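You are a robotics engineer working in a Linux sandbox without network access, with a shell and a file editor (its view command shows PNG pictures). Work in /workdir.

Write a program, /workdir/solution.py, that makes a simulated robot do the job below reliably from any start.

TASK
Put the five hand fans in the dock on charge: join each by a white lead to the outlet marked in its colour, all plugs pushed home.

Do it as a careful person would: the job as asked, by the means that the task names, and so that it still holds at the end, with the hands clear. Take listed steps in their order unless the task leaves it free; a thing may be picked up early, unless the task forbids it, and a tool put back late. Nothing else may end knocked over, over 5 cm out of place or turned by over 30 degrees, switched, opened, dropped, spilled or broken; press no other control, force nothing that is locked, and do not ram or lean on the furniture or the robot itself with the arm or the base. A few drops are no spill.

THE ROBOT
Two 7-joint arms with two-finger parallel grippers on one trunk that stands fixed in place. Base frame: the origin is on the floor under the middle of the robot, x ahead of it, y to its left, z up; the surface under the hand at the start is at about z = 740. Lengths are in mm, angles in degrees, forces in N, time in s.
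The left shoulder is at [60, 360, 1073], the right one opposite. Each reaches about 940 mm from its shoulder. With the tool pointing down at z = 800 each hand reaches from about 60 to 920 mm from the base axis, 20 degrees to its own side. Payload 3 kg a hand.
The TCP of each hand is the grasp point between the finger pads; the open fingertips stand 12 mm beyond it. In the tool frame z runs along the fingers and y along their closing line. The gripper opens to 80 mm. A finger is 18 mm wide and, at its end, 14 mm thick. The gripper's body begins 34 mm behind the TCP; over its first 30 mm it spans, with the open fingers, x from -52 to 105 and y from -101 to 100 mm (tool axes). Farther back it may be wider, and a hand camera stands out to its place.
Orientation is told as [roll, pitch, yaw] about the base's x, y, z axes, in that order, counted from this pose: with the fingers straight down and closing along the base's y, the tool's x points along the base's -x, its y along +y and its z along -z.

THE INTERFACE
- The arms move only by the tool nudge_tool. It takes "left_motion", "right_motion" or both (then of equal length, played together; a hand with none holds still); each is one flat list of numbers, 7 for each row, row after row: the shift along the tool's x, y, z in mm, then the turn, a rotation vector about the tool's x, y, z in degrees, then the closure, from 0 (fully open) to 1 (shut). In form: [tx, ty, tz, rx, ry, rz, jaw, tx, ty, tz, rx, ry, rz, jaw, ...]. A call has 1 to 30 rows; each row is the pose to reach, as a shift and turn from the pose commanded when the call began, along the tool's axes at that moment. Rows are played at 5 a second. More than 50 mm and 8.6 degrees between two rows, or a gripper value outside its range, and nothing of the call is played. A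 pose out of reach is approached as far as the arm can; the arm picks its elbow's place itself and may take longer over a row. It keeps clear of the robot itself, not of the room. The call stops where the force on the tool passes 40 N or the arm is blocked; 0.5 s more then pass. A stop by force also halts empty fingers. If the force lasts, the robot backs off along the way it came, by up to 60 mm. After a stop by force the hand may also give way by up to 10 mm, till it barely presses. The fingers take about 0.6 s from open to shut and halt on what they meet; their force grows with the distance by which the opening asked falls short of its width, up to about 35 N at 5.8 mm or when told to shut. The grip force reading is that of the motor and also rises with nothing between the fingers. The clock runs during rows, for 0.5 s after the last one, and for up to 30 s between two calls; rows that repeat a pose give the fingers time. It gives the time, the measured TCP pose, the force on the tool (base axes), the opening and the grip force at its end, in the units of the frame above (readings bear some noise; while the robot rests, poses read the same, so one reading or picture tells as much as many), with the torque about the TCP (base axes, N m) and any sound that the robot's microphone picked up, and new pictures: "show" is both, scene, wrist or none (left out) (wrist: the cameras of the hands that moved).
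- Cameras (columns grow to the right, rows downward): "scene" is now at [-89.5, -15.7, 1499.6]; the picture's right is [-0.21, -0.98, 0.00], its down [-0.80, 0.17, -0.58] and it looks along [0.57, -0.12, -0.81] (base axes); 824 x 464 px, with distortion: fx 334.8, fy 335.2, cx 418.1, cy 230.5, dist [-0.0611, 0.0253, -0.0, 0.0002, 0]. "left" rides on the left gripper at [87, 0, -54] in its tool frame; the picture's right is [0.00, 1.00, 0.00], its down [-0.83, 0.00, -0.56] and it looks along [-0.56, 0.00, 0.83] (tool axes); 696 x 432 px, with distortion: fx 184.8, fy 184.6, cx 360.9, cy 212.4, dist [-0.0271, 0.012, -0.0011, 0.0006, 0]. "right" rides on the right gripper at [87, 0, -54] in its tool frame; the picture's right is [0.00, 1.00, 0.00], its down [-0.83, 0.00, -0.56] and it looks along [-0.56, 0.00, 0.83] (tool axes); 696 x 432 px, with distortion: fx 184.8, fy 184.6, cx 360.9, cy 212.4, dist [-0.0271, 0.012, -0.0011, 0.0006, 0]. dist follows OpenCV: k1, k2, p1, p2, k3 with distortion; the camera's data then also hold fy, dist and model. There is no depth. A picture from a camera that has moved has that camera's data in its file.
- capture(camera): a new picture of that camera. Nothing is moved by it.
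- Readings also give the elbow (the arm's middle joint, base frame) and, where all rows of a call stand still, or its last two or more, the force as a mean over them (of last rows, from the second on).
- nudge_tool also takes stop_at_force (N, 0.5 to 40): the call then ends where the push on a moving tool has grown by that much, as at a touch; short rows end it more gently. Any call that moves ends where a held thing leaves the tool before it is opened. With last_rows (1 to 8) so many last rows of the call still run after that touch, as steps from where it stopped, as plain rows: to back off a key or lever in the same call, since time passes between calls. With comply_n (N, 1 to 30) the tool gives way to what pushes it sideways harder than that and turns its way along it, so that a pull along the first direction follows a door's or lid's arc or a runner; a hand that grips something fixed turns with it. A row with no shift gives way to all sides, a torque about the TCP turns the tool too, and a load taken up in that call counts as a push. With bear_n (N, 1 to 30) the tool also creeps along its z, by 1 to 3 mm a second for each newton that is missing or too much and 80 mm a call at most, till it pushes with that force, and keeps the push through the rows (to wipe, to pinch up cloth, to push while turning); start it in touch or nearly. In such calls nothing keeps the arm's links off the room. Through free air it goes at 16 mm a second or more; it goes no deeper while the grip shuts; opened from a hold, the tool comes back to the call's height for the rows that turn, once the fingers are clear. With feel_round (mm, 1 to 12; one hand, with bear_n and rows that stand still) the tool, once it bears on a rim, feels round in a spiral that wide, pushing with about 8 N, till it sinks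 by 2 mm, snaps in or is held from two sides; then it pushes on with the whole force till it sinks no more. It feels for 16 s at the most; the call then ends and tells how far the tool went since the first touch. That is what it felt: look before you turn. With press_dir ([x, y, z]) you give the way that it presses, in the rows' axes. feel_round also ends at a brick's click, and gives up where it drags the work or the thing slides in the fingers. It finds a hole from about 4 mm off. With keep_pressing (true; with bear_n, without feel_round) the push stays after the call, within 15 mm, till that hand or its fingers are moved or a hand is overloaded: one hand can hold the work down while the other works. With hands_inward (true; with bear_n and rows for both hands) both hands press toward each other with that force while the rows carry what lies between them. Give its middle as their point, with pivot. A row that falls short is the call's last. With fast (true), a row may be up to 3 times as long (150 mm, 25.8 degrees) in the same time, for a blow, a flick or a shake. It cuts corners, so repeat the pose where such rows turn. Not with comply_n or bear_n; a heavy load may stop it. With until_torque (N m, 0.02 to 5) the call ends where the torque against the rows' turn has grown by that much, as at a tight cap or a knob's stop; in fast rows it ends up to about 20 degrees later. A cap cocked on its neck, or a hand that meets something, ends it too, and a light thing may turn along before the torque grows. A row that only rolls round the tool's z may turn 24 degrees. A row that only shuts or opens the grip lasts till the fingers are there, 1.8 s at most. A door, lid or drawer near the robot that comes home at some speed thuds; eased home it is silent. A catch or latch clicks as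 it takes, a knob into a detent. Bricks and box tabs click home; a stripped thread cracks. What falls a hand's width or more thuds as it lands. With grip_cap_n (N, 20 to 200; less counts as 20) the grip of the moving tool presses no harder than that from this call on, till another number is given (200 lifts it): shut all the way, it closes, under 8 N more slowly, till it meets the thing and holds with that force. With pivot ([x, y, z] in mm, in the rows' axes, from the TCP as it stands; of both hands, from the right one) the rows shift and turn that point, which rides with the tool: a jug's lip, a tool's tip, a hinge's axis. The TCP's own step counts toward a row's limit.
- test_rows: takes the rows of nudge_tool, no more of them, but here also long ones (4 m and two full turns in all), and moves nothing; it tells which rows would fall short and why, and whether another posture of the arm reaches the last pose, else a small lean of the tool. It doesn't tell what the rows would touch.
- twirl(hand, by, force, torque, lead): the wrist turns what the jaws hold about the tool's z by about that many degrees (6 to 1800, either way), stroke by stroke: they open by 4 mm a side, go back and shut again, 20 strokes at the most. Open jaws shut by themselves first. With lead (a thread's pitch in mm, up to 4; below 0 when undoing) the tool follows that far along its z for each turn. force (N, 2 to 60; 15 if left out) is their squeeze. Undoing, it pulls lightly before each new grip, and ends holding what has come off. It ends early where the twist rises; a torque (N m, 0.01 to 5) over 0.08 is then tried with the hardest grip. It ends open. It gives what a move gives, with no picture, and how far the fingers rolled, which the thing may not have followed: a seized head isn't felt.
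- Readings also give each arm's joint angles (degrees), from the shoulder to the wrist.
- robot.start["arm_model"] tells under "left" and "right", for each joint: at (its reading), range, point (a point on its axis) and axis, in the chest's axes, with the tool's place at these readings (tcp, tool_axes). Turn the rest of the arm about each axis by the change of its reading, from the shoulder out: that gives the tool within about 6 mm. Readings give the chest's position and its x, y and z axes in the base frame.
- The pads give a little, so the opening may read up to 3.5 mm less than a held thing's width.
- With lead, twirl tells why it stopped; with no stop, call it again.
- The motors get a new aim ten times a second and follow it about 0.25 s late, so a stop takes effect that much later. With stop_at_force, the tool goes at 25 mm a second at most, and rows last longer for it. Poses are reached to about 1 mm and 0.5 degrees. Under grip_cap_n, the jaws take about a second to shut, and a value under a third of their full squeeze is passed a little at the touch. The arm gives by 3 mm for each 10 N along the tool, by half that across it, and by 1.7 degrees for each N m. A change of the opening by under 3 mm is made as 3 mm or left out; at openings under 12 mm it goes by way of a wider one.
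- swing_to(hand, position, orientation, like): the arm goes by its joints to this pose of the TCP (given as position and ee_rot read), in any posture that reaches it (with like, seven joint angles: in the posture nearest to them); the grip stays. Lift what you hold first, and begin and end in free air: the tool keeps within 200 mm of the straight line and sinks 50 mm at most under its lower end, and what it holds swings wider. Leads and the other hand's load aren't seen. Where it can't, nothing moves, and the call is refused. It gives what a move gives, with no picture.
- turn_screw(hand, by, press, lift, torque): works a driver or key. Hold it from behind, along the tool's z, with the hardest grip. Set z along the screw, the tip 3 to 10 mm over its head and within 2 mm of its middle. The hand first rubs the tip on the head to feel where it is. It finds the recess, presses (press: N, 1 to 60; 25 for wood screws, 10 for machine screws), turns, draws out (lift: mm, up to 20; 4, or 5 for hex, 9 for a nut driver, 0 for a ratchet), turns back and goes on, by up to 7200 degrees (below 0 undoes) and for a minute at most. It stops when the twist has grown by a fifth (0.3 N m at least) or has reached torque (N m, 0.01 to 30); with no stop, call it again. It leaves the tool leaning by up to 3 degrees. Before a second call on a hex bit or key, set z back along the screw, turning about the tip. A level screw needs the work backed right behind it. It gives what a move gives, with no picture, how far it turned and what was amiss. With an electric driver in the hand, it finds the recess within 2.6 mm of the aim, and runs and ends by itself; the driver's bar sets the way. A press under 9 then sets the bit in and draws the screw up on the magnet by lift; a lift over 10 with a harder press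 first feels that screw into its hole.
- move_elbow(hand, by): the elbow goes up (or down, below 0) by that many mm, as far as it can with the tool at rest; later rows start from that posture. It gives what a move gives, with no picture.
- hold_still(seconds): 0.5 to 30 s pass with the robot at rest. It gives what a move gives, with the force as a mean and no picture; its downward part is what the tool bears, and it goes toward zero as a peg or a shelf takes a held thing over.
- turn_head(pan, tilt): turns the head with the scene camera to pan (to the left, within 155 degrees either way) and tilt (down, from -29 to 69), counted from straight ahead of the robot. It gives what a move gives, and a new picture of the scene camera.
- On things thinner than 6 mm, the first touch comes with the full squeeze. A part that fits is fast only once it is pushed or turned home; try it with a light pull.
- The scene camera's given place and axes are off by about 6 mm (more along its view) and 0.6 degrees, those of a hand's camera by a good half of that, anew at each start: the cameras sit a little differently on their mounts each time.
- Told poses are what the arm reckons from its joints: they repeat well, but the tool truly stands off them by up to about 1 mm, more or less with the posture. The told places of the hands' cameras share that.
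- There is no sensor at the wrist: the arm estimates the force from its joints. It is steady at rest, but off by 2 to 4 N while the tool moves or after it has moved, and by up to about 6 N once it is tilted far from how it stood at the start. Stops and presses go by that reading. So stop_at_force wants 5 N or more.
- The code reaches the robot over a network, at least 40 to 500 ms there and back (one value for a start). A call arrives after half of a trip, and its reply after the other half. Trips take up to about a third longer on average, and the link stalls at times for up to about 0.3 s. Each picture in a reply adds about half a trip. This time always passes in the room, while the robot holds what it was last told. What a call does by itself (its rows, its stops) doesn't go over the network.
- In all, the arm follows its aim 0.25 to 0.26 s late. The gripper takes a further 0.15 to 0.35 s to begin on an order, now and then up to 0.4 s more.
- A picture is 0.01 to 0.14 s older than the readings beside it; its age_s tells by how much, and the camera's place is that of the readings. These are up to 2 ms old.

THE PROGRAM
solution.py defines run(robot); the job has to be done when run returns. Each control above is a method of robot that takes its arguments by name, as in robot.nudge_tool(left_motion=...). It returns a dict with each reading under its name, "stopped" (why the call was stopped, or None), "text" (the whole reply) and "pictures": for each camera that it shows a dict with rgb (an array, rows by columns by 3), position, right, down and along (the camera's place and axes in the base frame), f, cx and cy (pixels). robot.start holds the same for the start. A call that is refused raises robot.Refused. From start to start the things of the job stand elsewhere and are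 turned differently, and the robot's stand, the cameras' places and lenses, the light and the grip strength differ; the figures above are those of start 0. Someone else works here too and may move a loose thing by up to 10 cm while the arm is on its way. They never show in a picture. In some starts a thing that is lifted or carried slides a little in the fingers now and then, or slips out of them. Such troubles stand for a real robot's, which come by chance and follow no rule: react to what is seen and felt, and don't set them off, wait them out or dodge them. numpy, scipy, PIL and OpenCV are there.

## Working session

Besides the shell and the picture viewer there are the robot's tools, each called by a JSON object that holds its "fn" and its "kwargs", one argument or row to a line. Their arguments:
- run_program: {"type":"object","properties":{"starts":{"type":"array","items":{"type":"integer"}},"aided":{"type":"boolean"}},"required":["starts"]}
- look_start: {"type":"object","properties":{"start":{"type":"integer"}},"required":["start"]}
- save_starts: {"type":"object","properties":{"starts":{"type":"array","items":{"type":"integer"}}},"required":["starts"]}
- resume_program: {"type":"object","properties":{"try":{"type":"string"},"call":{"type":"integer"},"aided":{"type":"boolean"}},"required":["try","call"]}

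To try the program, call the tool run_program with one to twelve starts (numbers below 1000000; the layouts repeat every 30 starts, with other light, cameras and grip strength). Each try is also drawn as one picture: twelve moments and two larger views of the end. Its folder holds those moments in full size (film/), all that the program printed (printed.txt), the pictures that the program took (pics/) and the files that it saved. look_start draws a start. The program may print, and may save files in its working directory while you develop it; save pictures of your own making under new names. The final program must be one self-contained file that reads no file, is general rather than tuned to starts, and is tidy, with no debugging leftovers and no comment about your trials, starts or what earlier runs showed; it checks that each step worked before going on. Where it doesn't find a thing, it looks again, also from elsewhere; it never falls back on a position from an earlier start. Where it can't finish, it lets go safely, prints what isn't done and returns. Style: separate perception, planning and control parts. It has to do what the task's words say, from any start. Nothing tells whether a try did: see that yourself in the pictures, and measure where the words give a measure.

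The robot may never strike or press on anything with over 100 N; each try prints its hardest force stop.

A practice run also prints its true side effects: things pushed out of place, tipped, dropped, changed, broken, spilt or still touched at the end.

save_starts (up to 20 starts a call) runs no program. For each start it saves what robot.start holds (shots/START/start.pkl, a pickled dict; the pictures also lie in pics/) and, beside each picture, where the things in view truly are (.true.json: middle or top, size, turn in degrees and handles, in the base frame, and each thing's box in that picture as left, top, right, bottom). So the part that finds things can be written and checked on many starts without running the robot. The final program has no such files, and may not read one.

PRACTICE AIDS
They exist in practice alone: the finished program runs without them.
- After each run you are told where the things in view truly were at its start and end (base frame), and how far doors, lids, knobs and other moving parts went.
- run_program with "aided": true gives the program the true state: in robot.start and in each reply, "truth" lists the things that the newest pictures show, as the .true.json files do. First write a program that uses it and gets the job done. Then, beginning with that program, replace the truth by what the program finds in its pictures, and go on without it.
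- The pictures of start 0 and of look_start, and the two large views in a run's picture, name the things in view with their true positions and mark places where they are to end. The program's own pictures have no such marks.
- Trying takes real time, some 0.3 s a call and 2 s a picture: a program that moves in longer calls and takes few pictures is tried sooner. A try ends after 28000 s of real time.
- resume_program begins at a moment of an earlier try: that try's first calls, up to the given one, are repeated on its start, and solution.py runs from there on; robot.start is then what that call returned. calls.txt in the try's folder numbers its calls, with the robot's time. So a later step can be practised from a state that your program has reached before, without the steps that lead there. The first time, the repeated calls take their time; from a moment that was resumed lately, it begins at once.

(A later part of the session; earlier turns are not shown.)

View /workdir/v/m.png

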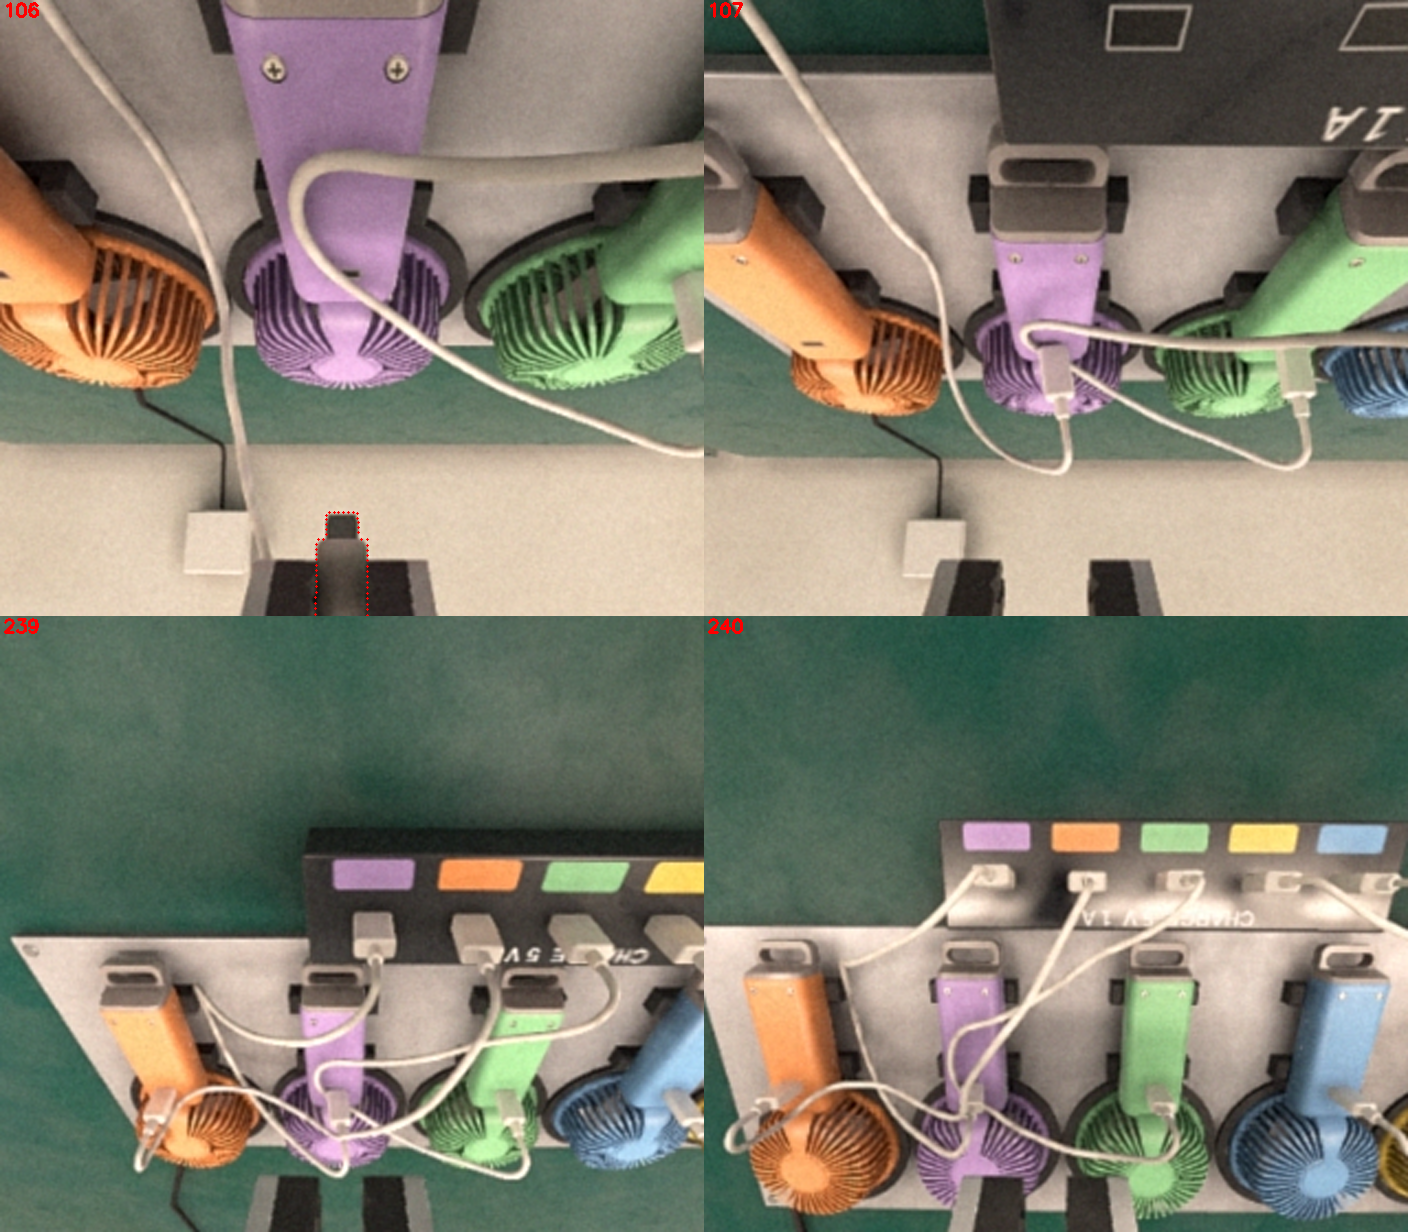

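```bash
cd /workdir && wc -l src/*.py && cat src/h_job.py
```

```text
   150 src/a_base.py
    82 src/b_view.py
   166 src/c_dock.py
   215 src/d_plug.py
   249 src/e_table.py
   126 src/e_trail.py
   556 src/f_plan.py
   192 src/g_ctl.py
   736 src/h_job.py
  2472 total


# ============================================================================
# The job
# ============================================================================

TABLE_GUESS = 740.0
PARKING = vec(400, 560, 1060)
# (yaw, tilt, the camera's place in the dock's frame) for the left hand; mirrored for the right.
CALIBRATION_VIEWS = [(0, -34, (0, 0, 190)), (0, 10, (-10, 60, 170)), (0, 45, (-110, 0, 125)),
                     (-55, 0, (-50, 85, 160)), (-110, -15, (10, 70, 175))]
SURVEY_PLACES = [(-45, -130, 215), (-120, -20, 200), (-45, 90, 215), (-120, 200, 200), (-30, 310, 205)]
FAR_SURVEY_PLACE = (-100, 440, 200)
# The camera's place and the tool's tilt.
DOCK_VIEWS = [(-90, -100, 175, 10), (10, -60, 230, -15), (-60, 0, 195, 0), (10, 60, 230, -15), (-90, 100, 175, 10)]
LOOSE_OPENING = 10.0        # hides little of a picture and still can't shut on a cord
SURVEY_REACH = 130.0        # how far past the robot's middle a hand's camera goes
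ROUNDS = 4
STEPS_PER_PLUG = 14
FEELING_FORCE, PUSH_FORCE = 15.0, 28.0      # a firm push beside the hole would turn the plug in the fingers
TRIALS_PER_HOLE = 32
LEANS = (0, -5, 4, -10, 8, -15, 12, -20)     # with which a plug is pushed that sticks part way


class Job:
    def __init__(self, robot):
        self.robot = robot
        self.arms = {hand: Arm(robot, hand) for hand in SIDE}
        self.working = None             # the arm that is over the table
        self.rough_dock = None          # the dock's frame as the head's camera has it
        self.leads = []                 # the unfinished leads as last seen
        self.lead = None                # the one of them that is being worked on
        self.seated = set()             # (shape, fan) of each plug that is home
        self.begin_plug()

    def begin_plug(self):
        self.setbacks = self.spreads = self.scrapes_in_a_row = self.carries_in_a_row = 0
        self.hitch_ruled_out = False
        self.tried_places = []          # (point, radius) where a plug has been laid down
        self.tried_grasps = []          # where the cord has been reached for
        self.approached = None          # (hand, station) of the grasp that is under way
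        self.blocked = []               # such grasps in the course of which an arm didn't get through

    # ---- arms

    def park(self, arm):
        arm.withdraw(PARKING * (1, arm.side, 1))

    def take_over(self, hand):
        """Get the other arm out of the way, and this one ready over the table."""
        arm = self.arms[hand]
        if self.working not in (None, arm):
            self.park(self.working)
        elif self.working is arm:
            along = np.clip(arm.side * arm.dock.frame.local(arm.station.p)[1], 0, 300)
            arm.withdraw(arm.dock.frame.apply((-80, arm.side * along, 220)))
        self.working = arm
        return arm

    def route(self, arm, goal):
        """Stations that lead up, over everything, and to the place above goal."""
        height = (arm.dock.table if arm.dock else TABLE_GUESS) + TRAVEL_HEIGHT
        rise = [arm.station.at_height(height)] if arm.station.p[2] < height - 25 else []
        return rise + [goal if goal.p[2] > height - 25 else goal.at_height(height)]

    def look_from(self, arm, station):
        arm.move(*self.route(arm, station), station)
        return arm.look()

    # ---- the dock

    def find_dock(self):
        best = (None, 0.0)
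        for pan, tilt in ((0, 54), (-18, 50), (18, 50), (0, 40)):
            view = View(self.robot.turn_head(pan=pan, tilt=tilt)["pictures"]["scene"])
            best = max(best, locate_dock(view, TABLE_GUESS), key=lambda found: found[1])
            if best[1] > 2.7:
                break
        return best[0]

    def measure_dock(self, arm):
        rough = self.rough_dock
        for attempt in range(3):
            frame, views = rough.nudged(vec(-15 * attempt, 20 * attempt * arm.side, 0, 0, 0, 0)), []
            for yaw, tilt, place in CALIBRATION_VIEWS:
                place = frame.apply(vec(*place) * (1, arm.side, 1))
                views.append(self.look_from(arm, camera_station(place, heading(frame.R[:, 0]) + yaw * arm.side, tilt)))
                if len(views) == 1:
                    rough, _ = locate_labels(views[0], rough)
                    frame = frame if attempt else rough
            result = calibrate(views, rough)
            if result:
                arm.mount, arm.dock = result
                debug("dock", arm.hand, arm.mount, arm.dock.frame.p, arm.dock.yaw, arm.dock.outlet_of_fan)  #DBG
                return
        raise Setback("the dock could not be measured")

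    def check_dock(self):
        """Strike off the plugs that no longer stand in their holes."""
        arm = self.take_over(self.working.hand)
        views = self.dock_views(arm, arm.dock.frame.p)
        debug("final", views[-1].no)  #DBG
        for shape, fan in list(self.seated):
            if gone_from(views, shape, self.hole(arm, shape, fan), arm.dock.frame.R[:, 0]):
                print(f"The {shape.name} plug of fan {fan + 1} from the left has come out.")
                self.seated.remove((shape, fan))
        self.leads = [lead for lead in self.leads if lead.socket is None or self.half_done(self.fan_of(lead))]
        self.leads += [Lead(socket=arm.dock.sockets[fan]) for fan in range(len(ROW))
                       if self.half_done(fan) and fan not in map(self.fan_of, self.leads)]
        for arm in self.arms.values():
            arm.heard.clear()

    def half_done(self, fan):
        return (SMALL, fan) in self.seated and (LARGE, fan) not in self.seated

    def fan_of(self, lead):
        """The fan that a lead is plugged into, or None."""
        if lead.socket is None:
            return None
        return np.argmin(np.linalg.norm(self.working.dock.sockets - lead.socket, axis=1))

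    def hole(self, arm, shape, fan):
        return arm.dock.sockets[fan] if shape is SMALL else arm.dock.outlets[arm.dock.outlet_of_fan[fan]]

    # ---- the table

    def survey_views(self, arm, places):
        arm.opening = LOOSE_OPENING
        farthest = -SURVEY_REACH - arm.side * arm.dock.frame.p[1]
        places = [arm.dock.frame.apply((x, max(y, farthest) * arm.side, z)) for x, y, z in places]
        if np.linalg.norm(places[-1] - arm.station.p) < np.linalg.norm(places[0] - arm.station.p):
            places.reverse()
        return [self.look_from(arm, camera_station(place, arm.dock.yaw)) for place in places]

    def dock_views(self, arm, place):
        """Pictures of the dock, from above and from the front, round this place in its row."""
        arm.opening = LOOSE_OPENING
        middle = arm.side * max(arm.side * arm.dock.frame.local(place)[1], -60 - arm.side * arm.dock.frame.p[1])
        return [self.look_from(arm, camera_station(arm.dock.frame.apply((x, middle + y, z)), arm.dock.yaw, tilt))
                for x, y, z, tilt in DOCK_VIEWS]

    def take_stock(self, arm, views):
        """Find the plugs in these pictures of the table and regroup the leads."""
        survey = Survey(views, arm.dock, obstacles(arm.dock, [self.hole(arm, *key) for key in self.seated]))
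        debug_survey(arm, survey)  #DBG
        self.leads = pair_plugs(survey, self.leads)
        return survey

    def overview(self):
        """Look over the whole table with both hands, each of which first measures the dock."""
        views = []
        for hand in SIDE:
            arm = self.take_over(hand)
            if not arm.dock:
                self.measure_dock(arm)
            views += self.survey_views(arm, SURVEY_PLACES[1:] + [FAR_SURVEY_PLACE] * bool(self.seated))
        edge = self.take_stock(arm, views).front_edge()
        for arm in self.arms.values():
            arm.dock.edge = edge if np.isinf(arm.dock.edge) else arm.dock.edge

    def survey(self, arm):
        """Look over this arm's part of the table, from other places after a setback, and find the lead in hand."""
        places = np.array(SURVEY_PLACES) + [(0, 0, 0), (-25, 40, 0), (25, -40, 0)][self.setbacks % 3]
        outermost = max([arm.side * arm.dock.frame.local(p.pose.p)[1] for p in self.lead.plugs], default=0)
        if outermost > 340 or self.setbacks > 1:
            places = np.vstack([places, FAR_SURVEY_PLACE])
        survey = self.take_stock(arm, self.survey_views(arm, places))
        same = [lead for lead in self.leads if lead.socket is self.lead.socket]
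        if not same:
            self.leads.append(self.lead)
            raise Setback("no lead is in sight")
        self.lead = min(same, key=lambda lead: unlike(lead, self.lead) + 40 * (not lead.small) + 0.01 * sum(
            np.linalg.norm(lead.plugs[0].pose.p - old.pose.p) for old in self.lead.plugs if lead.plugs))
        for lead in self.leads:
            if lead.socket is not None and lead.large:
                lead.lane = find_lane(survey, lead.large, lead.socket)
        debug_leads(self)  #DBG
        return survey

    # ---- handling plugs on the table

    def approach(self, arm, plug, station, opening):
        """Look from above a station and come down close over it. Returns the plug as seen there, and the station
        moved with it."""
        arm.opening, self.approached = opening, (arm.hand, station)
        arm.go(*self.route(arm, station), station.shifted(45 * UP), step=32)
        view = arm.look()
        seen = plug_at(view, plug)
        debug_plug("close", view, seen)  #DBG
        if not seen:
            raise Setback(f"the {plug.shape.name} plug is no longer where it was")
        return seen, arm.close_in(station.following(plug.pose, seen.pose), (16,))

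    def untried(self, arm, grasp):
        """Whether this grasp is unlike those that the arm couldn't see through."""
        return not any(hand == arm.hand and np.linalg.norm(station.p - grasp.station.p) < 25
                       and np.linalg.norm(station.angles - grasp.station.angles) < 40 for hand, station in self.blocked)

    def best_grasps(self, arm, plug, relief, limit, leans=(0, -15, 15)):
        """The best grasp from above under this cost, the best with the hand the other way round, and the best of
        those that lean otherwise."""
        kinds = {}
        for grasp in upright_grasps(arm.hand, plug, relief, leans):
            if grasp.cost < limit and self.untried(arm, grasp):
                kinds.setdefault(faces_tip(grasp.station, plug), {}).setdefault(grasp.station.tilt, grasp)
        return [grasp for rank in itertools.zip_longest(*[kind.values() for kind in kinds.values()])
                for grasp in rank if grasp]

    def lower(self, arm, station, beyond=0.0):
        """Go down to a station, or a little beyond, till something is felt. Returns the height above the station."""
        for height, step in ((4.0, 4.0), (-beyond, 1.5)):
            if arm.station.p[2] > station.p[2] + height and arm.move(station.shifted(height * UP), step=step,
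                                                                     rest=int(height <= 0), stop_at_force=6.0):
                break
        debug("down", arm.pose.p[2] - station.p[2], arm.force)  #DBG
        return arm.pose.p[2] - station.p[2]

    def touch_down(self, arm, station, beyond=0.0):
        """Go down till something is felt, and lift the fingers just enough to open or shut without scraping."""
        self.lower(arm, station, beyond)
        arm.move(arm.station.shifted(0.8 * UP), rest=0)

    def take(self, arm, plug, station):
        """From just above the leaning grasp, touch the table and shut. Returns the plug in tool axes."""
        gap = self.lower(arm, station, 2.5)
        gap = gap if gap < 1.5 else self.lower(arm, station, 2.5)
        if gap > 2.5:
            raise Setback("the hand met something above the table")
        arm.shut()
        debug("grip", arm.width)  #DBG
        if not arm.holds_flat(plug.shape, 0.9):
            raise Setback(f"the fingers didn't shut cleanly on the {plug.shape.name} plug")
        arm.taken_at = arm.station
        held = arm.pose.inverse() @ lying(plug.shape, plug.pose.p, arm.station.yaw + 180,
                                          arm.pose.p[2] - fingertip_depth(GRASP_TILT) - max(gap - 0.7, 0))
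        return Plug(plug.shape, Pose(held.p * (1, 0, 1), TOOL_DOWN @ turn(0, GRASP_TILT, 0) @ turn(0, 0, 180)))

    def let_go(self, arm):
        """Open a little and draw the fingers back along themselves."""
        arm.taken_at, arm.way_back = None, []
        arm.open(min(arm.width + 9, FULL_OPENING))
        arm.move(arm.station.shifted(-32 * arm.aim.R[:, 2] + 6 * UP), step=12, rest=0)

    def can_insert(self, arm, way, grasp, hole):
        """Whether the arm can go this way to a leaning grasp, and on from there to the hole."""
        over = Station(hole + (-10, 0, 90), arm.dock.yaw, 20)
        return arm.can_follow(*way, grasp, *low_way(grasp, over), over)

    def plan_carry(self, arm, survey, lead, plug, hole, limit, avoid):
        """The best grasp under this cost and a resting place, both in reach: (grasp, place, lift), or None."""
        grasps = self.best_grasps(arm, plug, Relief(survey, self.leads, plug), limit)[:2]
        if not grasps:
            return None
        relief = Relief(survey, self.leads, plug, with_own_cord=False)
        places = resting_places(arm.hand, plug, lead, relief, (arm.dock.edge + 26, 60), hole, self.tried_places + avoid)
        places = [place for cost, place in places[:8] if cost < places[0][0] + 40 + 20 * self.setbacks]
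        for grasp, place in itertools.product(grasps, places):
            start, end = grasp.station, grasp.station.following(plug.pose, place)
            leaning = leaning_station(arm.hand, Plug(plug.shape, place), relief.table)
            if faces_tip(start, plug) and abs(end.yaw - leaning.yaw) > 90:
                continue
            lift = carrying_height(grasp, end, place.R[:, 0], relief)
            way = carrying_way(start, end, place.R[:, 0], lift, lead, arm.dock)
            if arm.can_follow(*self.route(arm, start), start, *way, leaning.shifted(40 * UP), leaning):
                return grasp, place, lift
        return None

    def grip(self, arm, plug, grasp):
        """Take a plug from above. Returns it as seen just before."""
        seen, start = self.approach(arm, plug, grasp.station, grasp.opening)
        if self.lower(arm, start) > 4.0:
            raise Setback("the fingers met something above the table")
        if arm.shut() < 5:
            raise Setback(f"the fingers missed the {plug.shape.name} plug")
        debug("grip", arm.width)  #DBG
        arm.taken_at, self.scrapes_in_a_row = arm.station, 0
        return seen

    def carry(self, arm, lead, plug, grasp, place, lift):
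        """Take a plug from above and set it down, still in the fingers."""
< truncated lines 292-455 >
...rossing[0] + (x, y, 140), arm.dock.yaw, 0)
                    for x, y in ((-40, -55), (0, 0), (-40, 55), (-90, 0))]
        views = [self.look_from(arm, clear_of(relief, station)) for station in stations]
        for grasp in self.best_grasps(arm, plug, relief, 2 * CLEAN) if lies_under(views, *crossing) else []:
            for place, way in unfolding_ways(arm.hand, grasp.station, plug, lead.small, relief):
                if arm.can_follow(*self.route(arm, grasp.station), grasp.station, *way):
                    debug("unfold", grasp.cost, grasp.station.angles, arm.dock.frame.local(place.p), way[-1].angles)  #DBG
                    self.grip(arm, plug, grasp)
                    arm.go(*way, within=35, step=12, rest=0)
                    plug.pose, other.cord, self.hitch_ruled_out = place, None, True
                    self.let_go(arm)
                    if not self.spread(self.take_over(arm.hand), survey, hole, by=lead.large):
                        self.lead = other
                    return True
        self.hitch_ruled_out = True
        return False

    def pick(self, arm, survey, plug, hole):
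        """Get the plug into the leaning grasp and return it in tool axes; or, where that can't be done yet, move it
        or a plug that is in its way, and return None."""
        relief = Relief(survey, self.leads, plug)
        grasp = leaning_grasp(arm.hand, plug, relief)
        debug("leaning", bool(grasp), "PINNED" * int(relief.pinned), plug.roll, plug.pitch, plug.lowest - relief.table)  #DBG
        if grasp and self.untried(arm, grasp) and self.can_insert(arm, self.route(arm, grasp.station), grasp.station, hole):
            return self.take(arm, *self.approach(arm, plug, grasp.station, grasp.opening))
        if self.carries_in_a_row >= 2 and self.spread(arm, survey, hole):
            return None
        may_scrape = self.scrapes_in_a_row < 3 and not plug.on_edge
        plan = self.plan_carry(arm, survey, self.lead, plug, hole, CLEAN, [])
        if not plan and (may_scrape and self.scrape(arm, plug, relief) or self.spread(arm, survey, hole)
                         or self.clear_away(arm, survey, plug, hole) or self.haul(arm, survey, plug.shape, hole)):
            return None
        plan = plan or self.plan_carry(arm, survey, self.lead, plug, hole, np.inf, [])
        if not plan:
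            raise Setback(f"the {plug.shape.name} plug can't be got at")
        relief = Relief(survey, self.leads, plug, with_own_cord=False)
        self.carries_in_a_row += 1
        self.carry(arm, self.lead, plug, *plan)
        if faces_tip(arm.station, plug) and self.can_insert(arm, [], leaning_station(arm.hand, plug, relief.table), hole):
            return self.regrasp(arm, plug, relief)
        debug("no regrasp", faces_tip(arm.station, plug))  #DBG
        self.let_go(arm)
        return None

    def clear_away(self, arm, survey, plug, hole):
        """Carry off a plug that keeps the fingers from this one, if there is one that can be taken."""
        for lead, other in [(lead, other) for lead in self.leads for other in lead.plugs if other is not plug]:
            if np.linalg.norm(other.pose.p - plug.pose.p) > 65:
                continue
            grasps = upright_grasps(arm.hand, plug, Relief(survey, self.leads, plug).without([other]))
            plan = any(grasp.cost < CLEAN + 4 for grasp in grasps) and self.plan_carry(
                arm, survey, lead, other, hole if lead is self.lead else None, CLEAN, [(plug.pose.p, 85.0)] * 2)
            if plan:
                self.carry(arm, lead, other, *plan)
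                self.let_go(arm)
                return True
        return False

    # ---- plugging in

    def check_hold(self, arm, view, held):
        if not arm.holds_flat(held.shape):
            raise Setback(f"the {held.shape.name} plug has turned in the fingers or slipped out")
        seen = plug_in_fingers(view, Plug(held.shape, arm.pose @ held.pose))
        debug_plug("held", view, seen)  #DBG
        pose = arm.pose.inverse() @ seen.pose
        debug("held change", held.pose.local(pose.p), rotvec_of(held.pose.R.T @ pose.R), arm.width)  #DBG
        return Plug(held.shape, pose) if seen.score > 0.3 else held

    def check_hole(self, arm, view, shape, hole):
        """The hole, moved sideways to where the picture that shows the held plug has it."""
        frame = Pose(hole, arm.dock.frame.R)
        aside = find_middle(view, frame, (-22, 6), 20.0)
        debug("hole", aside)  #DBG
        return frame.apply((0, aside, 0)) if abs(aside) < 2.6 else hole

    def push(self, arm, start, mouth, force=PUSH_FORCE):
        """Push straight down from start. Returns how far the hand then is below mouth, and ahead of it."""
        arm.move(start.at_height(mouth.p[2] - 20), step=1.3, stop_at_force=max(force - max(arm.force[2], 0), 6))
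        debug("push", arm.pose.p - mouth.p, arm.force, arm.snapped, arm.width)  #DBG
        drift, _, height = (arm.pose.p - mouth.p) @ arm.dock.frame.R
        if arm.force[2] > 10:
            arm.move(arm.station.shifted(0.25 * arm.force[2] * UP), step=2)
        return -height, drift

    def work_home(self, arm, held, hole, lean, depth, drift):
        """Drive home a plug that sticks part way, leaning it against the way that each push drives the hand.

        It is never pulled out, as that would lift a fan."""
        shape, tried = held.shape, [lean] * int(depth < 4.5)
        for _ in range(9):
            if depth > shape.tip[0] + 2.5:      # the fingers have slid along the plug
                depth = 3.5
                arm.open(shape.body[1] + 4)
                arm.go(arm.station.at_height(leaning_mouth(hole, held, arm.dock, lean).p[2] - depth), step=2)
                arm.shut()
                if not arm.holds_flat(shape):
                    return
            wanted = lean + 2.5 * drift * (abs(drift) > 1.2) - 1
            lean = min(LEANS, key=lambda other: abs(other - wanted) + 7 * tried.count(other))
            tried.append(lean)
            debug("lean", lean)  #DBG
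            mouth = leaning_mouth(hole, held, arm.dock, lean)
            arm.move(mouth.shifted(-depth * UP), step=1.0, stop_at_force=14.0)
            depth, drift = self.push(arm, arm.station, mouth)
            if arm.snapped:
                return

    def sweep(self, arm, mouth, side):
        """Brush a cord off the hole with the held plug's tip, coming from this side."""
        start, end = mouth.shifted(13 * side + 1.5 * UP), mouth.shifted(-6 * side + 1.5 * UP)
        arm.go(start.shifted(9 * UP), step=4)
        debug("sweep", side)  #DBG
        if self.lower(arm, start) < 1.2:
            arm.move(end, step=2, stop_at_force=6.0)

    def transfer(self, arm, survey, held, hole):
        """Bring the held plug upright over its hole."""
        start, over = arm.station, insertion_station(hole, held, arm.dock, 70)
        near = replace(over, tilt=25.0).shifted(10 * UP)
        landing = landing_place(Relief(survey, self.leads).without(self.lead.plugs, self.lead.cord), hole)
        ways = transfer_ways(start, near, self.lead, arm.dock, landing)
        way = next((way for way in ways if arm.can_follow(*way, near)), ways[-1])
        debug("transfer", [w is way for w in ways].index(True), len(ways), arm.dock.frame.local(landing))  #DBG
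        if held.shape is SMALL and way is not ways[-1]:
            yaw = arm.dock.yaw
            self.lead.large = Plug(LARGE, lying(LARGE, landing + 35 * direction(yaw), yaw + 180, arm.dock.table), 0.5)
        arm.go(start.shifted(25 * UP + 6 * unit(over.p - start.p)), step=10, rest=0)
        if arm.move(*way, near, step=16 if held.shape is SMALL else 28, rest=0) not in (None, OUT_OF_REACH):
            raise Setback(f"the {held.shape.name} plug didn't get to its hole")
        arm.way_back = [near, *way[:-3:-1]]
        clear = over.shifted(vec(-62, 0, 5))
        arm.ease_wrist(over, over.shifted(-100 * UP), clear, clear.shifted(100 * UP))

    def find_hole(self, arm, held, hole):
        """Feel round till the held plug's tip goes in. Returns (place, lean, depth, drift) after a firm push."""
        forward, left, _ = arm.dock.frame.R.T
        misses, sides, face = [], [left, -left, -forward], 0.3
        while len(misses) < TRIALS_PER_HOLE and arm.holds_flat(held.shape):
            x, y, lean = next_trial(misses)
            place = hole + x * forward + y * left
            mouth = leaning_mouth(place, held, arm.dock, lean)
            debug("aim", (float(x), float(y), round(lean)))  #DBG
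            depth, drift = self.push(arm, arm.close_in(mouth, (4, 2.5)), mouth, FEELING_FORCE)
            touched = (x + drift, y + (arm.pose.p - mouth.p) @ left)
            if arm.snapped or depth > face + 0.9:
                if not arm.snapped or depth < held.shape.tip[0] - 1:
                    depth, drift = self.push(arm, arm.station, mouth)
                if arm.snapped or depth > face + 1.9:
                    return place, lean, depth, drift
            arm.go(arm.station.shifted((max(depth, 0) + 4) * UP), step=3, rest=0)
            if depth < -2 and sides:
                self.sweep(arm, mouth, sides.pop(0))
            else:
                misses.append(np.clip(touched, (x - 1, y - 1), (x + 1, y + 1)))
                face = max(depth, -1.0)
        return None

    def plug_in(self, arm, held, hole):
        shape, view = held.shape, arm.look()
        held, hole = self.check_hold(arm, view, held), self.check_hole(arm, view, shape, hole)
        arm.close_in(leaning_mouth(hole, held, arm.dock, 0), (22, 9))
        arm.heard.discard("snap")
        entry = self.find_hole(arm, held, hole)
        if entry and not arm.snapped:
            self.work_home(arm, held, *entry)
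        if not arm.snapped:
            debug_after(self, arm)  #DBG
            raise Setback(f"the {shape.name} plug didn't go into its hole")
        self.let_go(arm)
        arm.move(arm.station.shifted(-60 * arm.aim.R[:, 2] + 10 * UP), step=20, rest=0)
        debug_after(self, arm)  #DBG

    # ---- one fan

    def recover(self, arm):
        """Lay back what the fingers hold, and get clear."""
        if arm.taken_at and arm.width > 5:
            if arm.way_back:
                arm.move(arm.station.at_height(arm.way_back[0].p[2]), *arm.way_back, step=20, rest=0)
            arm.move(*self.route(arm, arm.taken_at), arm.taken_at.shifted(14 * UP), step=20)
            self.touch_down(arm, arm.taken_at, 1.0)
        self.let_go(arm)

    def advance(self, arm, fan, shape, failures):
        """Look at the table and do the next thing that brings this fan's plug nearer to its hole."""
        self.approached = None
        survey, hole = self.survey(arm), self.hole(arm, shape, fan)
        plug = self.lead.plug(shape)
        if self.unhitch(arm, survey, hole):
            return
        if failures >= (3 if plug else 1) and (self.spread(arm, survey, hole) or self.haul(arm, survey, shape, hole)):
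            return
        if not plug:
            raise Setback(f"the {shape.name} plug isn't in sight")
        held = self.pick(arm, survey, plug, hole)
        if held:
            self.transfer(arm, survey, held, hole)
            if shape is LARGE and "pop" in arm.heard:
                raise Setback("a plug has come out")
            self.plug_in(arm, held, hole)
            self.seated.add((shape, fan))

    def hand_for(self, fan, shape, other):
        """The hand on the side of the plug or its fan, or else the other one."""
        plug, dock = self.lead.plug(shape), self.working.dock
        offset = dock.frame.local(plug.pose.p)[1] if plug else 0.0
        side = offset if abs(offset) > 190 else ROW[fan] or (-plug.axis[1] if plug and shape is SMALL else self.working.side)
        other = other and (not plug or abs(plug.pose.p[1]) < 260)
        return "left" if (side > 0) != other else "right"

    def seat(self, fan, shape):
        self.begin_plug()
        in_a_row = 0
        for _ in range(STEPS_PER_PLUG):
            try:
                if any("pop" in arm.heard for arm in self.arms.values()):
                    self.check_dock()
                if shape is LARGE and not self.half_done(fan):
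                    break
                arm = self.take_over(self.hand_for(fan, shape, self.setbacks % 5 > 2))
                self.advance(arm, fan, shape, in_a_row)
                in_a_row = 0
            except Setback as setback:
                print(f"Trying again: {setback}.")
                if isinstance(setback, Blocked) and self.approached:
                    self.blocked.append(self.approached)
                self.recover(self.working)
                self.setbacks, in_a_row = self.setbacks + 1, in_a_row + 1
            if (shape, fan) in self.seated:
                return True
            if in_a_row == 6:
                break
        return False

    def connect(self, fan):
        dock = self.working.dock
        if (SMALL, fan) in self.seated:
            self.lead = next(lead for lead in self.leads if self.fan_of(lead) == fan)
        else:
            free = [lead for lead in self.leads if lead.socket is None]
            if not free:
                return
            self.lead = lead_for(fan, self.lacking(SMALL), free, dock)
            if not self.seat(fan, SMALL):
                return
            self.lead.small, self.lead.cord, self.lead.socket = None, None, dock.sockets[fan]
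        if self.seat(fan, LARGE):
            self.leads.remove(self.lead)

    # ---- all fans

    def lacking(self, shape):
        return [fan for fan in range(len(ROW)) if (shape, fan) not in self.seated]

    def work(self):
        for arm in self.arms.values():
            self.park(arm)
        self.rough_dock = self.find_dock()
        for _ in range(ROUNDS):
            fans = self.lacking(LARGE)
            if not fans:
                break
            self.overview()
            while fans:
                fan = next_fan(fans, self.working.dock)
                debug("FAN", fan, self.working.dock.edge)  #DBG
                self.connect(fan)
                fans.remove(fan)
            self.check_dock()

    def finish(self):
        """Get the hands clear and tell what is left undone."""
        if self.working:
            if self.working.width < LOOSE_OPENING - 2 or self.working.taken_at:
                self.recover(self.working)
            with contextlib.suppress(Setback):
                self.park(self.working)
        for shape in (SMALL, LARGE):
            for fan in self.lacking(shape):
                print(f"Not done: the {shape.name} plug for fan {fan + 1} from the left isn't home.")
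        _print("seated", len(self.seated), "setbacks", _D["n"])  #DBG


def run(robot):
    job = Job(robot)
    try:
        job.work()
    except Setback as setback:
        print(f"Stopping: {setback}.")
    finally:
        job.finish()
        debug_end(robot)  #DBG
```

```bash
cd /workdir && sed -n 288,460p src/h_job.py
```

```text
        if arm.width < 5:
            raise Setback(f"the {plug.shape.name} plug slipped out of the fingers")
        self.touch_down(arm, end)
        arm.taken_at = None

    def regrasp(self, arm, plug, relief):
        """Change from the upright to the leaning grasp, with the loosened fingers keeping the plug in line.

        The hand follows a plug that its cord pushes out of them."""
        station = leaning_station(arm.hand, plug, relief.table)
        arm.open(plug.shape.body[1] + (4 if arm.width > plug.shape.body[1] - 2 else 9))     # room to fall flat
        arm.go(*leaning_over(arm.station, station, relief.table), stop_at_force=14.0)
        for _ in range(4):
            view = arm.look()
            plug = plug_near(view, plug, arm.dock)
            debug_plug("caged", view, plug)  #DBG
            if not plug or plug.roll > 25:
                break
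            along, aside, _ = (leaning_station(arm.hand, plug, relief.table).p - station.p) @ turn(0, 0, station.yaw)
            askew = abs(wrap(heading(-plug.axis) - station.yaw))
            if abs(along) < 6 and abs(aside) < (arm.opening - plug.shape.body[1]) / 2 + 1 and askew < 22:
                station = station.shifted(along * direction(station.yaw))
                if abs(along) > 2:
                    arm.go(station.shifted(2.5 * UP), step=3)
                return self.take(arm, plug, station)
            grasp = leaning_grasp(arm.hand, plug, relief)
            if not grasp or abs(grasp.station.yaw - station.yaw) > 45:
                break
            station = grasp.station
            arm.open(max(grasp.opening, arm.opening))
            arm.go(station.shifted(2.5 * UP), step=5, stop_at_force=14.0)
        self.let_go(arm)
        return None

    def scrape(self, arm, plug, relief):
        """Move a plug sideways with a fingertip, if there is a stroke that helps and is in reach."""
        for start, shift in scrapes(arm.hand, plug, relief)[:60:6]:
            if arm.can_follow(*self.route(arm, start), start, start.shifted(shift)):
                self.scrapes_in_a_row += 1
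                debug("scrape", plug.shape.name, start.p, start.angles, shift)  #DBG
                if self.lower(arm, self.approach(arm, plug, start, 0.0)[1]) > 5.0:
                    raise Setback("the fingers met something above the plug")
                arm.move(arm.station.shifted(shift), step=3, stop_at_force=12.0)
                arm.move(arm.station.shifted(30 * UP - 0.2 * shift), step=12, rest=0)
                plug.pose = plug.pose.shifted(shift)
                return True
        return False

    def cord_of(self, arm, survey, shape):
        """The plug in question, and its cord in space from there on, with the evidence for each point.

        The cord is followed from the other end if the plug isn't in sight."""
        plug, tether, dock = self.lead.plug(shape), self.lead.socket, arm.dock
        if not (self.lead.plugs or tether is not None):
            raise Setback("the lead isn't in sight")
        views = survey.pictures
        if not plug or dock.frame.local(plug.tail)[0] > -45:
            views = views + self.dock_views(arm, self.lead.plugs[0].tail if self.lead.plugs else tether)
        if plug:
            return plug, *follow_cord(views, dock, plug.tail, -plug.axis, 190)
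        start, way = (tether + 33 * UP, UP) if tether is not None else (self.lead.plugs[0].tail, -self.lead.plugs[0].axis)
        cord, evidence = (part[::-1] for part in follow_cord(views, dock, start, way, CORD_LENGTH))
        others = [self.hole(arm, *key) for key in self.seated if key[1] != self.fan_of(self.lead)]
        if any(np.linalg.norm(cord[:30] - hole - 45 * UP, axis=1).min() < 25 for hole in others):
            raise Setback(f"the {shape.name} plug's cord can't be told from one that is plugged in")
        outward = heading(cord[0] - cord[8])
        plug = Plug(shape, lying(shape, cord[0] + 20 * direction(outward), outward, dock.table))
        return plug, cord[:38], evidence[:38]

    def plan_haul(self, arm, survey, shape, hole):
        """A grasp on the cord near this plug, a resting place and the way there, all in reach; or None."""
        plug, cord, evidence = self.cord_of(arm, survey, shape)
        debug("cord", arm.dock.frame.local(cord[::6]).round().tolist(), evidence.mean())  #DBG
        relief = Relief(survey, self.leads, plug, with_own_cord=False)
        avoid = self.tried_places + [(other.pose.p, 55.0) for other in {plug, *survey.plugs}]
        grasps = cord_grasps(arm.hand, cord, evidence, Relief(survey, self.leads))
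        grasps = [g for g in grasps if all(np.linalg.norm(g.station.p - p) > 12 for p in self.tried_grasps)]
        limits = (60 + 10 * self.setbacks, 100, CORD_LENGTH if self.lead.socket is None else 0)
        for grasp in next(filter(None, ([g for g in grasps if g.slack <= limit] for limit in limits)), [])[:40:8]:
            k = int(grasp.slack / CORD_STEP)
            for _, place in resting_places(arm.hand, plug, self.lead, relief, (arm.dock.edge + 45, -65), hole, avoid,
                                           CORD_LENGTH - 60 - grasp.slack)[:12]:
                way = hauling_way(arm.hand, grasp, plug, cord[k] - cord[k - 2], place, relief, self.lead.socket)
                if way and arm.can_follow(*self.route(arm, grasp.station), grasp.station, *way):
                    return grasp, place, way
        return None

    def haul(self, arm, survey, shape, hole):
        """Lift a plug that can't be seen or got at by its cord, and lay it down in the open."""
        plan = self.plan_haul(arm, survey, shape, hole)
        if not plan:
            return False
        grasp, place, way = plan
        debug("haul", grasp.slack, grasp.cost, grasp.station.p, grasp.station.yaw, place.p, heading(-place.R[:, 0]))  #DBG
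        self.tried_grasps.append(grasp.station.p)
        arm.opening = grasp.opening
        arm.go(*self.route(arm, grasp.station), grasp.station.shifted(45 * UP), step=32)
        self.touch_down(arm, arm.close_in(grasp.station, (16,)), 2.0)
        width = arm.shut(gently=True)
        debug("grip", width)  #DBG
        if not 1.0 < width < 7.5:
            raise Setback("the fingers missed the cord")
        self.tried_places.append((place.p, 30.0))
        self.scrapes_in_a_row = 0
        arm.move(*way, step=5, stop_at_force=8.0)
        debug_after(self, arm)  #DBG
        self.let_go(arm)
        return True

    def plan_layout(self, arm, plug, relief, stages, places, bare, turned=False):
        """A way, all in reach, to lift a lead by this plug and to lay it out on one of these places; or None.

        relief is the table as it is, and bare the table without the lead."""
        for grasp in self.best_grasps(arm, plug, relief, CLEAN, (0, -15, 15, -32, 32)):
            approach = self.route(arm, grasp.station) + [grasp.station]
            for small, large in places if arm.can_follow(*approach, grasp.station.shifted(70 * UP)) else []:
                ends = (small, large) if plug.shape is SMALL else (large, small)
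                way = spreading_way(arm.hand, grasp.station, plug, stages, *ends, plug.on_edge != turned, bare)
                if arm.can_follow(*approach, *way):
                    debug("layout", arm.hand, plug.shape.name, grasp.cost, grasp.station.angles, way[-1].angles, arm.dock.frame.local([small.p, large.p]).round().tolist())  #DBG
                    return Layout(plug, grasp, way, small, large)
        return None

    def lay_out(self, arm, lead, layout, stations):
        arm.go(*stations, within=25, step=16, rest=0)
        lead.small, lead.large, lead.cord = Plug(SMALL, layout.small, 0.5), Plug(LARGE, layout.large, 0.5), None
        self.carries_in_a_row = 0
        self.let_go(arm)

    def spread(self, arm, survey, hole, by=None):
        """Lift the lead by a plug till it hangs free of coils and twists, and lay it out straight."""
        lead = self.lead
        if lead.socket is not None or self.spreads >= 4:
            return False
        bare, foot = Relief(survey, self.leads).without(lead.plugs, lead.cord), lifting_foot(arm.dock, lead)
        places = straight_places(arm.hand, bare, hole, self.tried_places)
        for plug in [by] if by else lead.plugs[::-1 if self.spreads % 3 < 2 else 1]:
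            stages = [(0.65 * plug.pose.p + 0.35 * foot, 125), (foot, 250), (foot, HANGING_HEIGHT)]
            layout = self.plan_layout(arm, plug, Relief(survey, self.leads, plug), stages, places, bare,
                                      turned=self.spreads == 1 and lead.plugs[0].on_edge)
            if layout:
                self.spreads += 1
                self.grip(arm, plug, layout.grasp)
                self.tried_places.append((layout.small.p, 30.0))
                self.lay_out(arm, lead, layout, layout.way)
                return True
        return False

    def unhitch(self, arm, survey, hole):
        """Where the lead lies deep in another, and under that one's front leg, either might hook the other when it
        is lifted. That leg is laid aside; then this lead comes free by its large plug, or the other by its small."""
        lead, other = self.lead, not self.hitch_ruled_out and entangled_with(self.lead, self.leads)
        crossing = other and other.large and len(lead.plugs) == 2 and first_crossing(survey, lead.small, other.large)
        if not crossing:
            return False
        plug, relief = other.large, Relief(survey, self.leads, other.large)
        stations = [camera_station(crossing[0] + (x, y, 140), arm.dock.yaw, 0)
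                    for x, y in ((-40, -55), (0, 0), (-40, 55), (-90, 0))]
        views = [self.look_from(arm, clear_of(relief, station)) for station in stations]
        for grasp in self.best_grasps(arm, plug, relief, 2 * CLEAN) if lies_under(views, *crossing) else []:
            for place, way in unfolding_ways(arm.hand, grasp.station, plug, lead.small, relief):
                if arm.can_follow(*self.route(arm, grasp.station), grasp.station, *way):
                    debug("unfold", grasp.cost, grasp.station.angles, arm.dock.frame.local(place.p), way[-1].angles)  #DBG
                    self.grip(arm, plug, grasp)
                    arm.go(*way, within=35, step=12, rest=0)
                    plug.pose, other.cord, self.hitch_ruled_out = place, None, True
                    self.let_go(arm)
                    if not self.spread(self.take_over(arm.hand), survey, hole, by=lead.large):
                        self.lead = other
                    return True
        self.hitch_ruled_out = True
        return False
```

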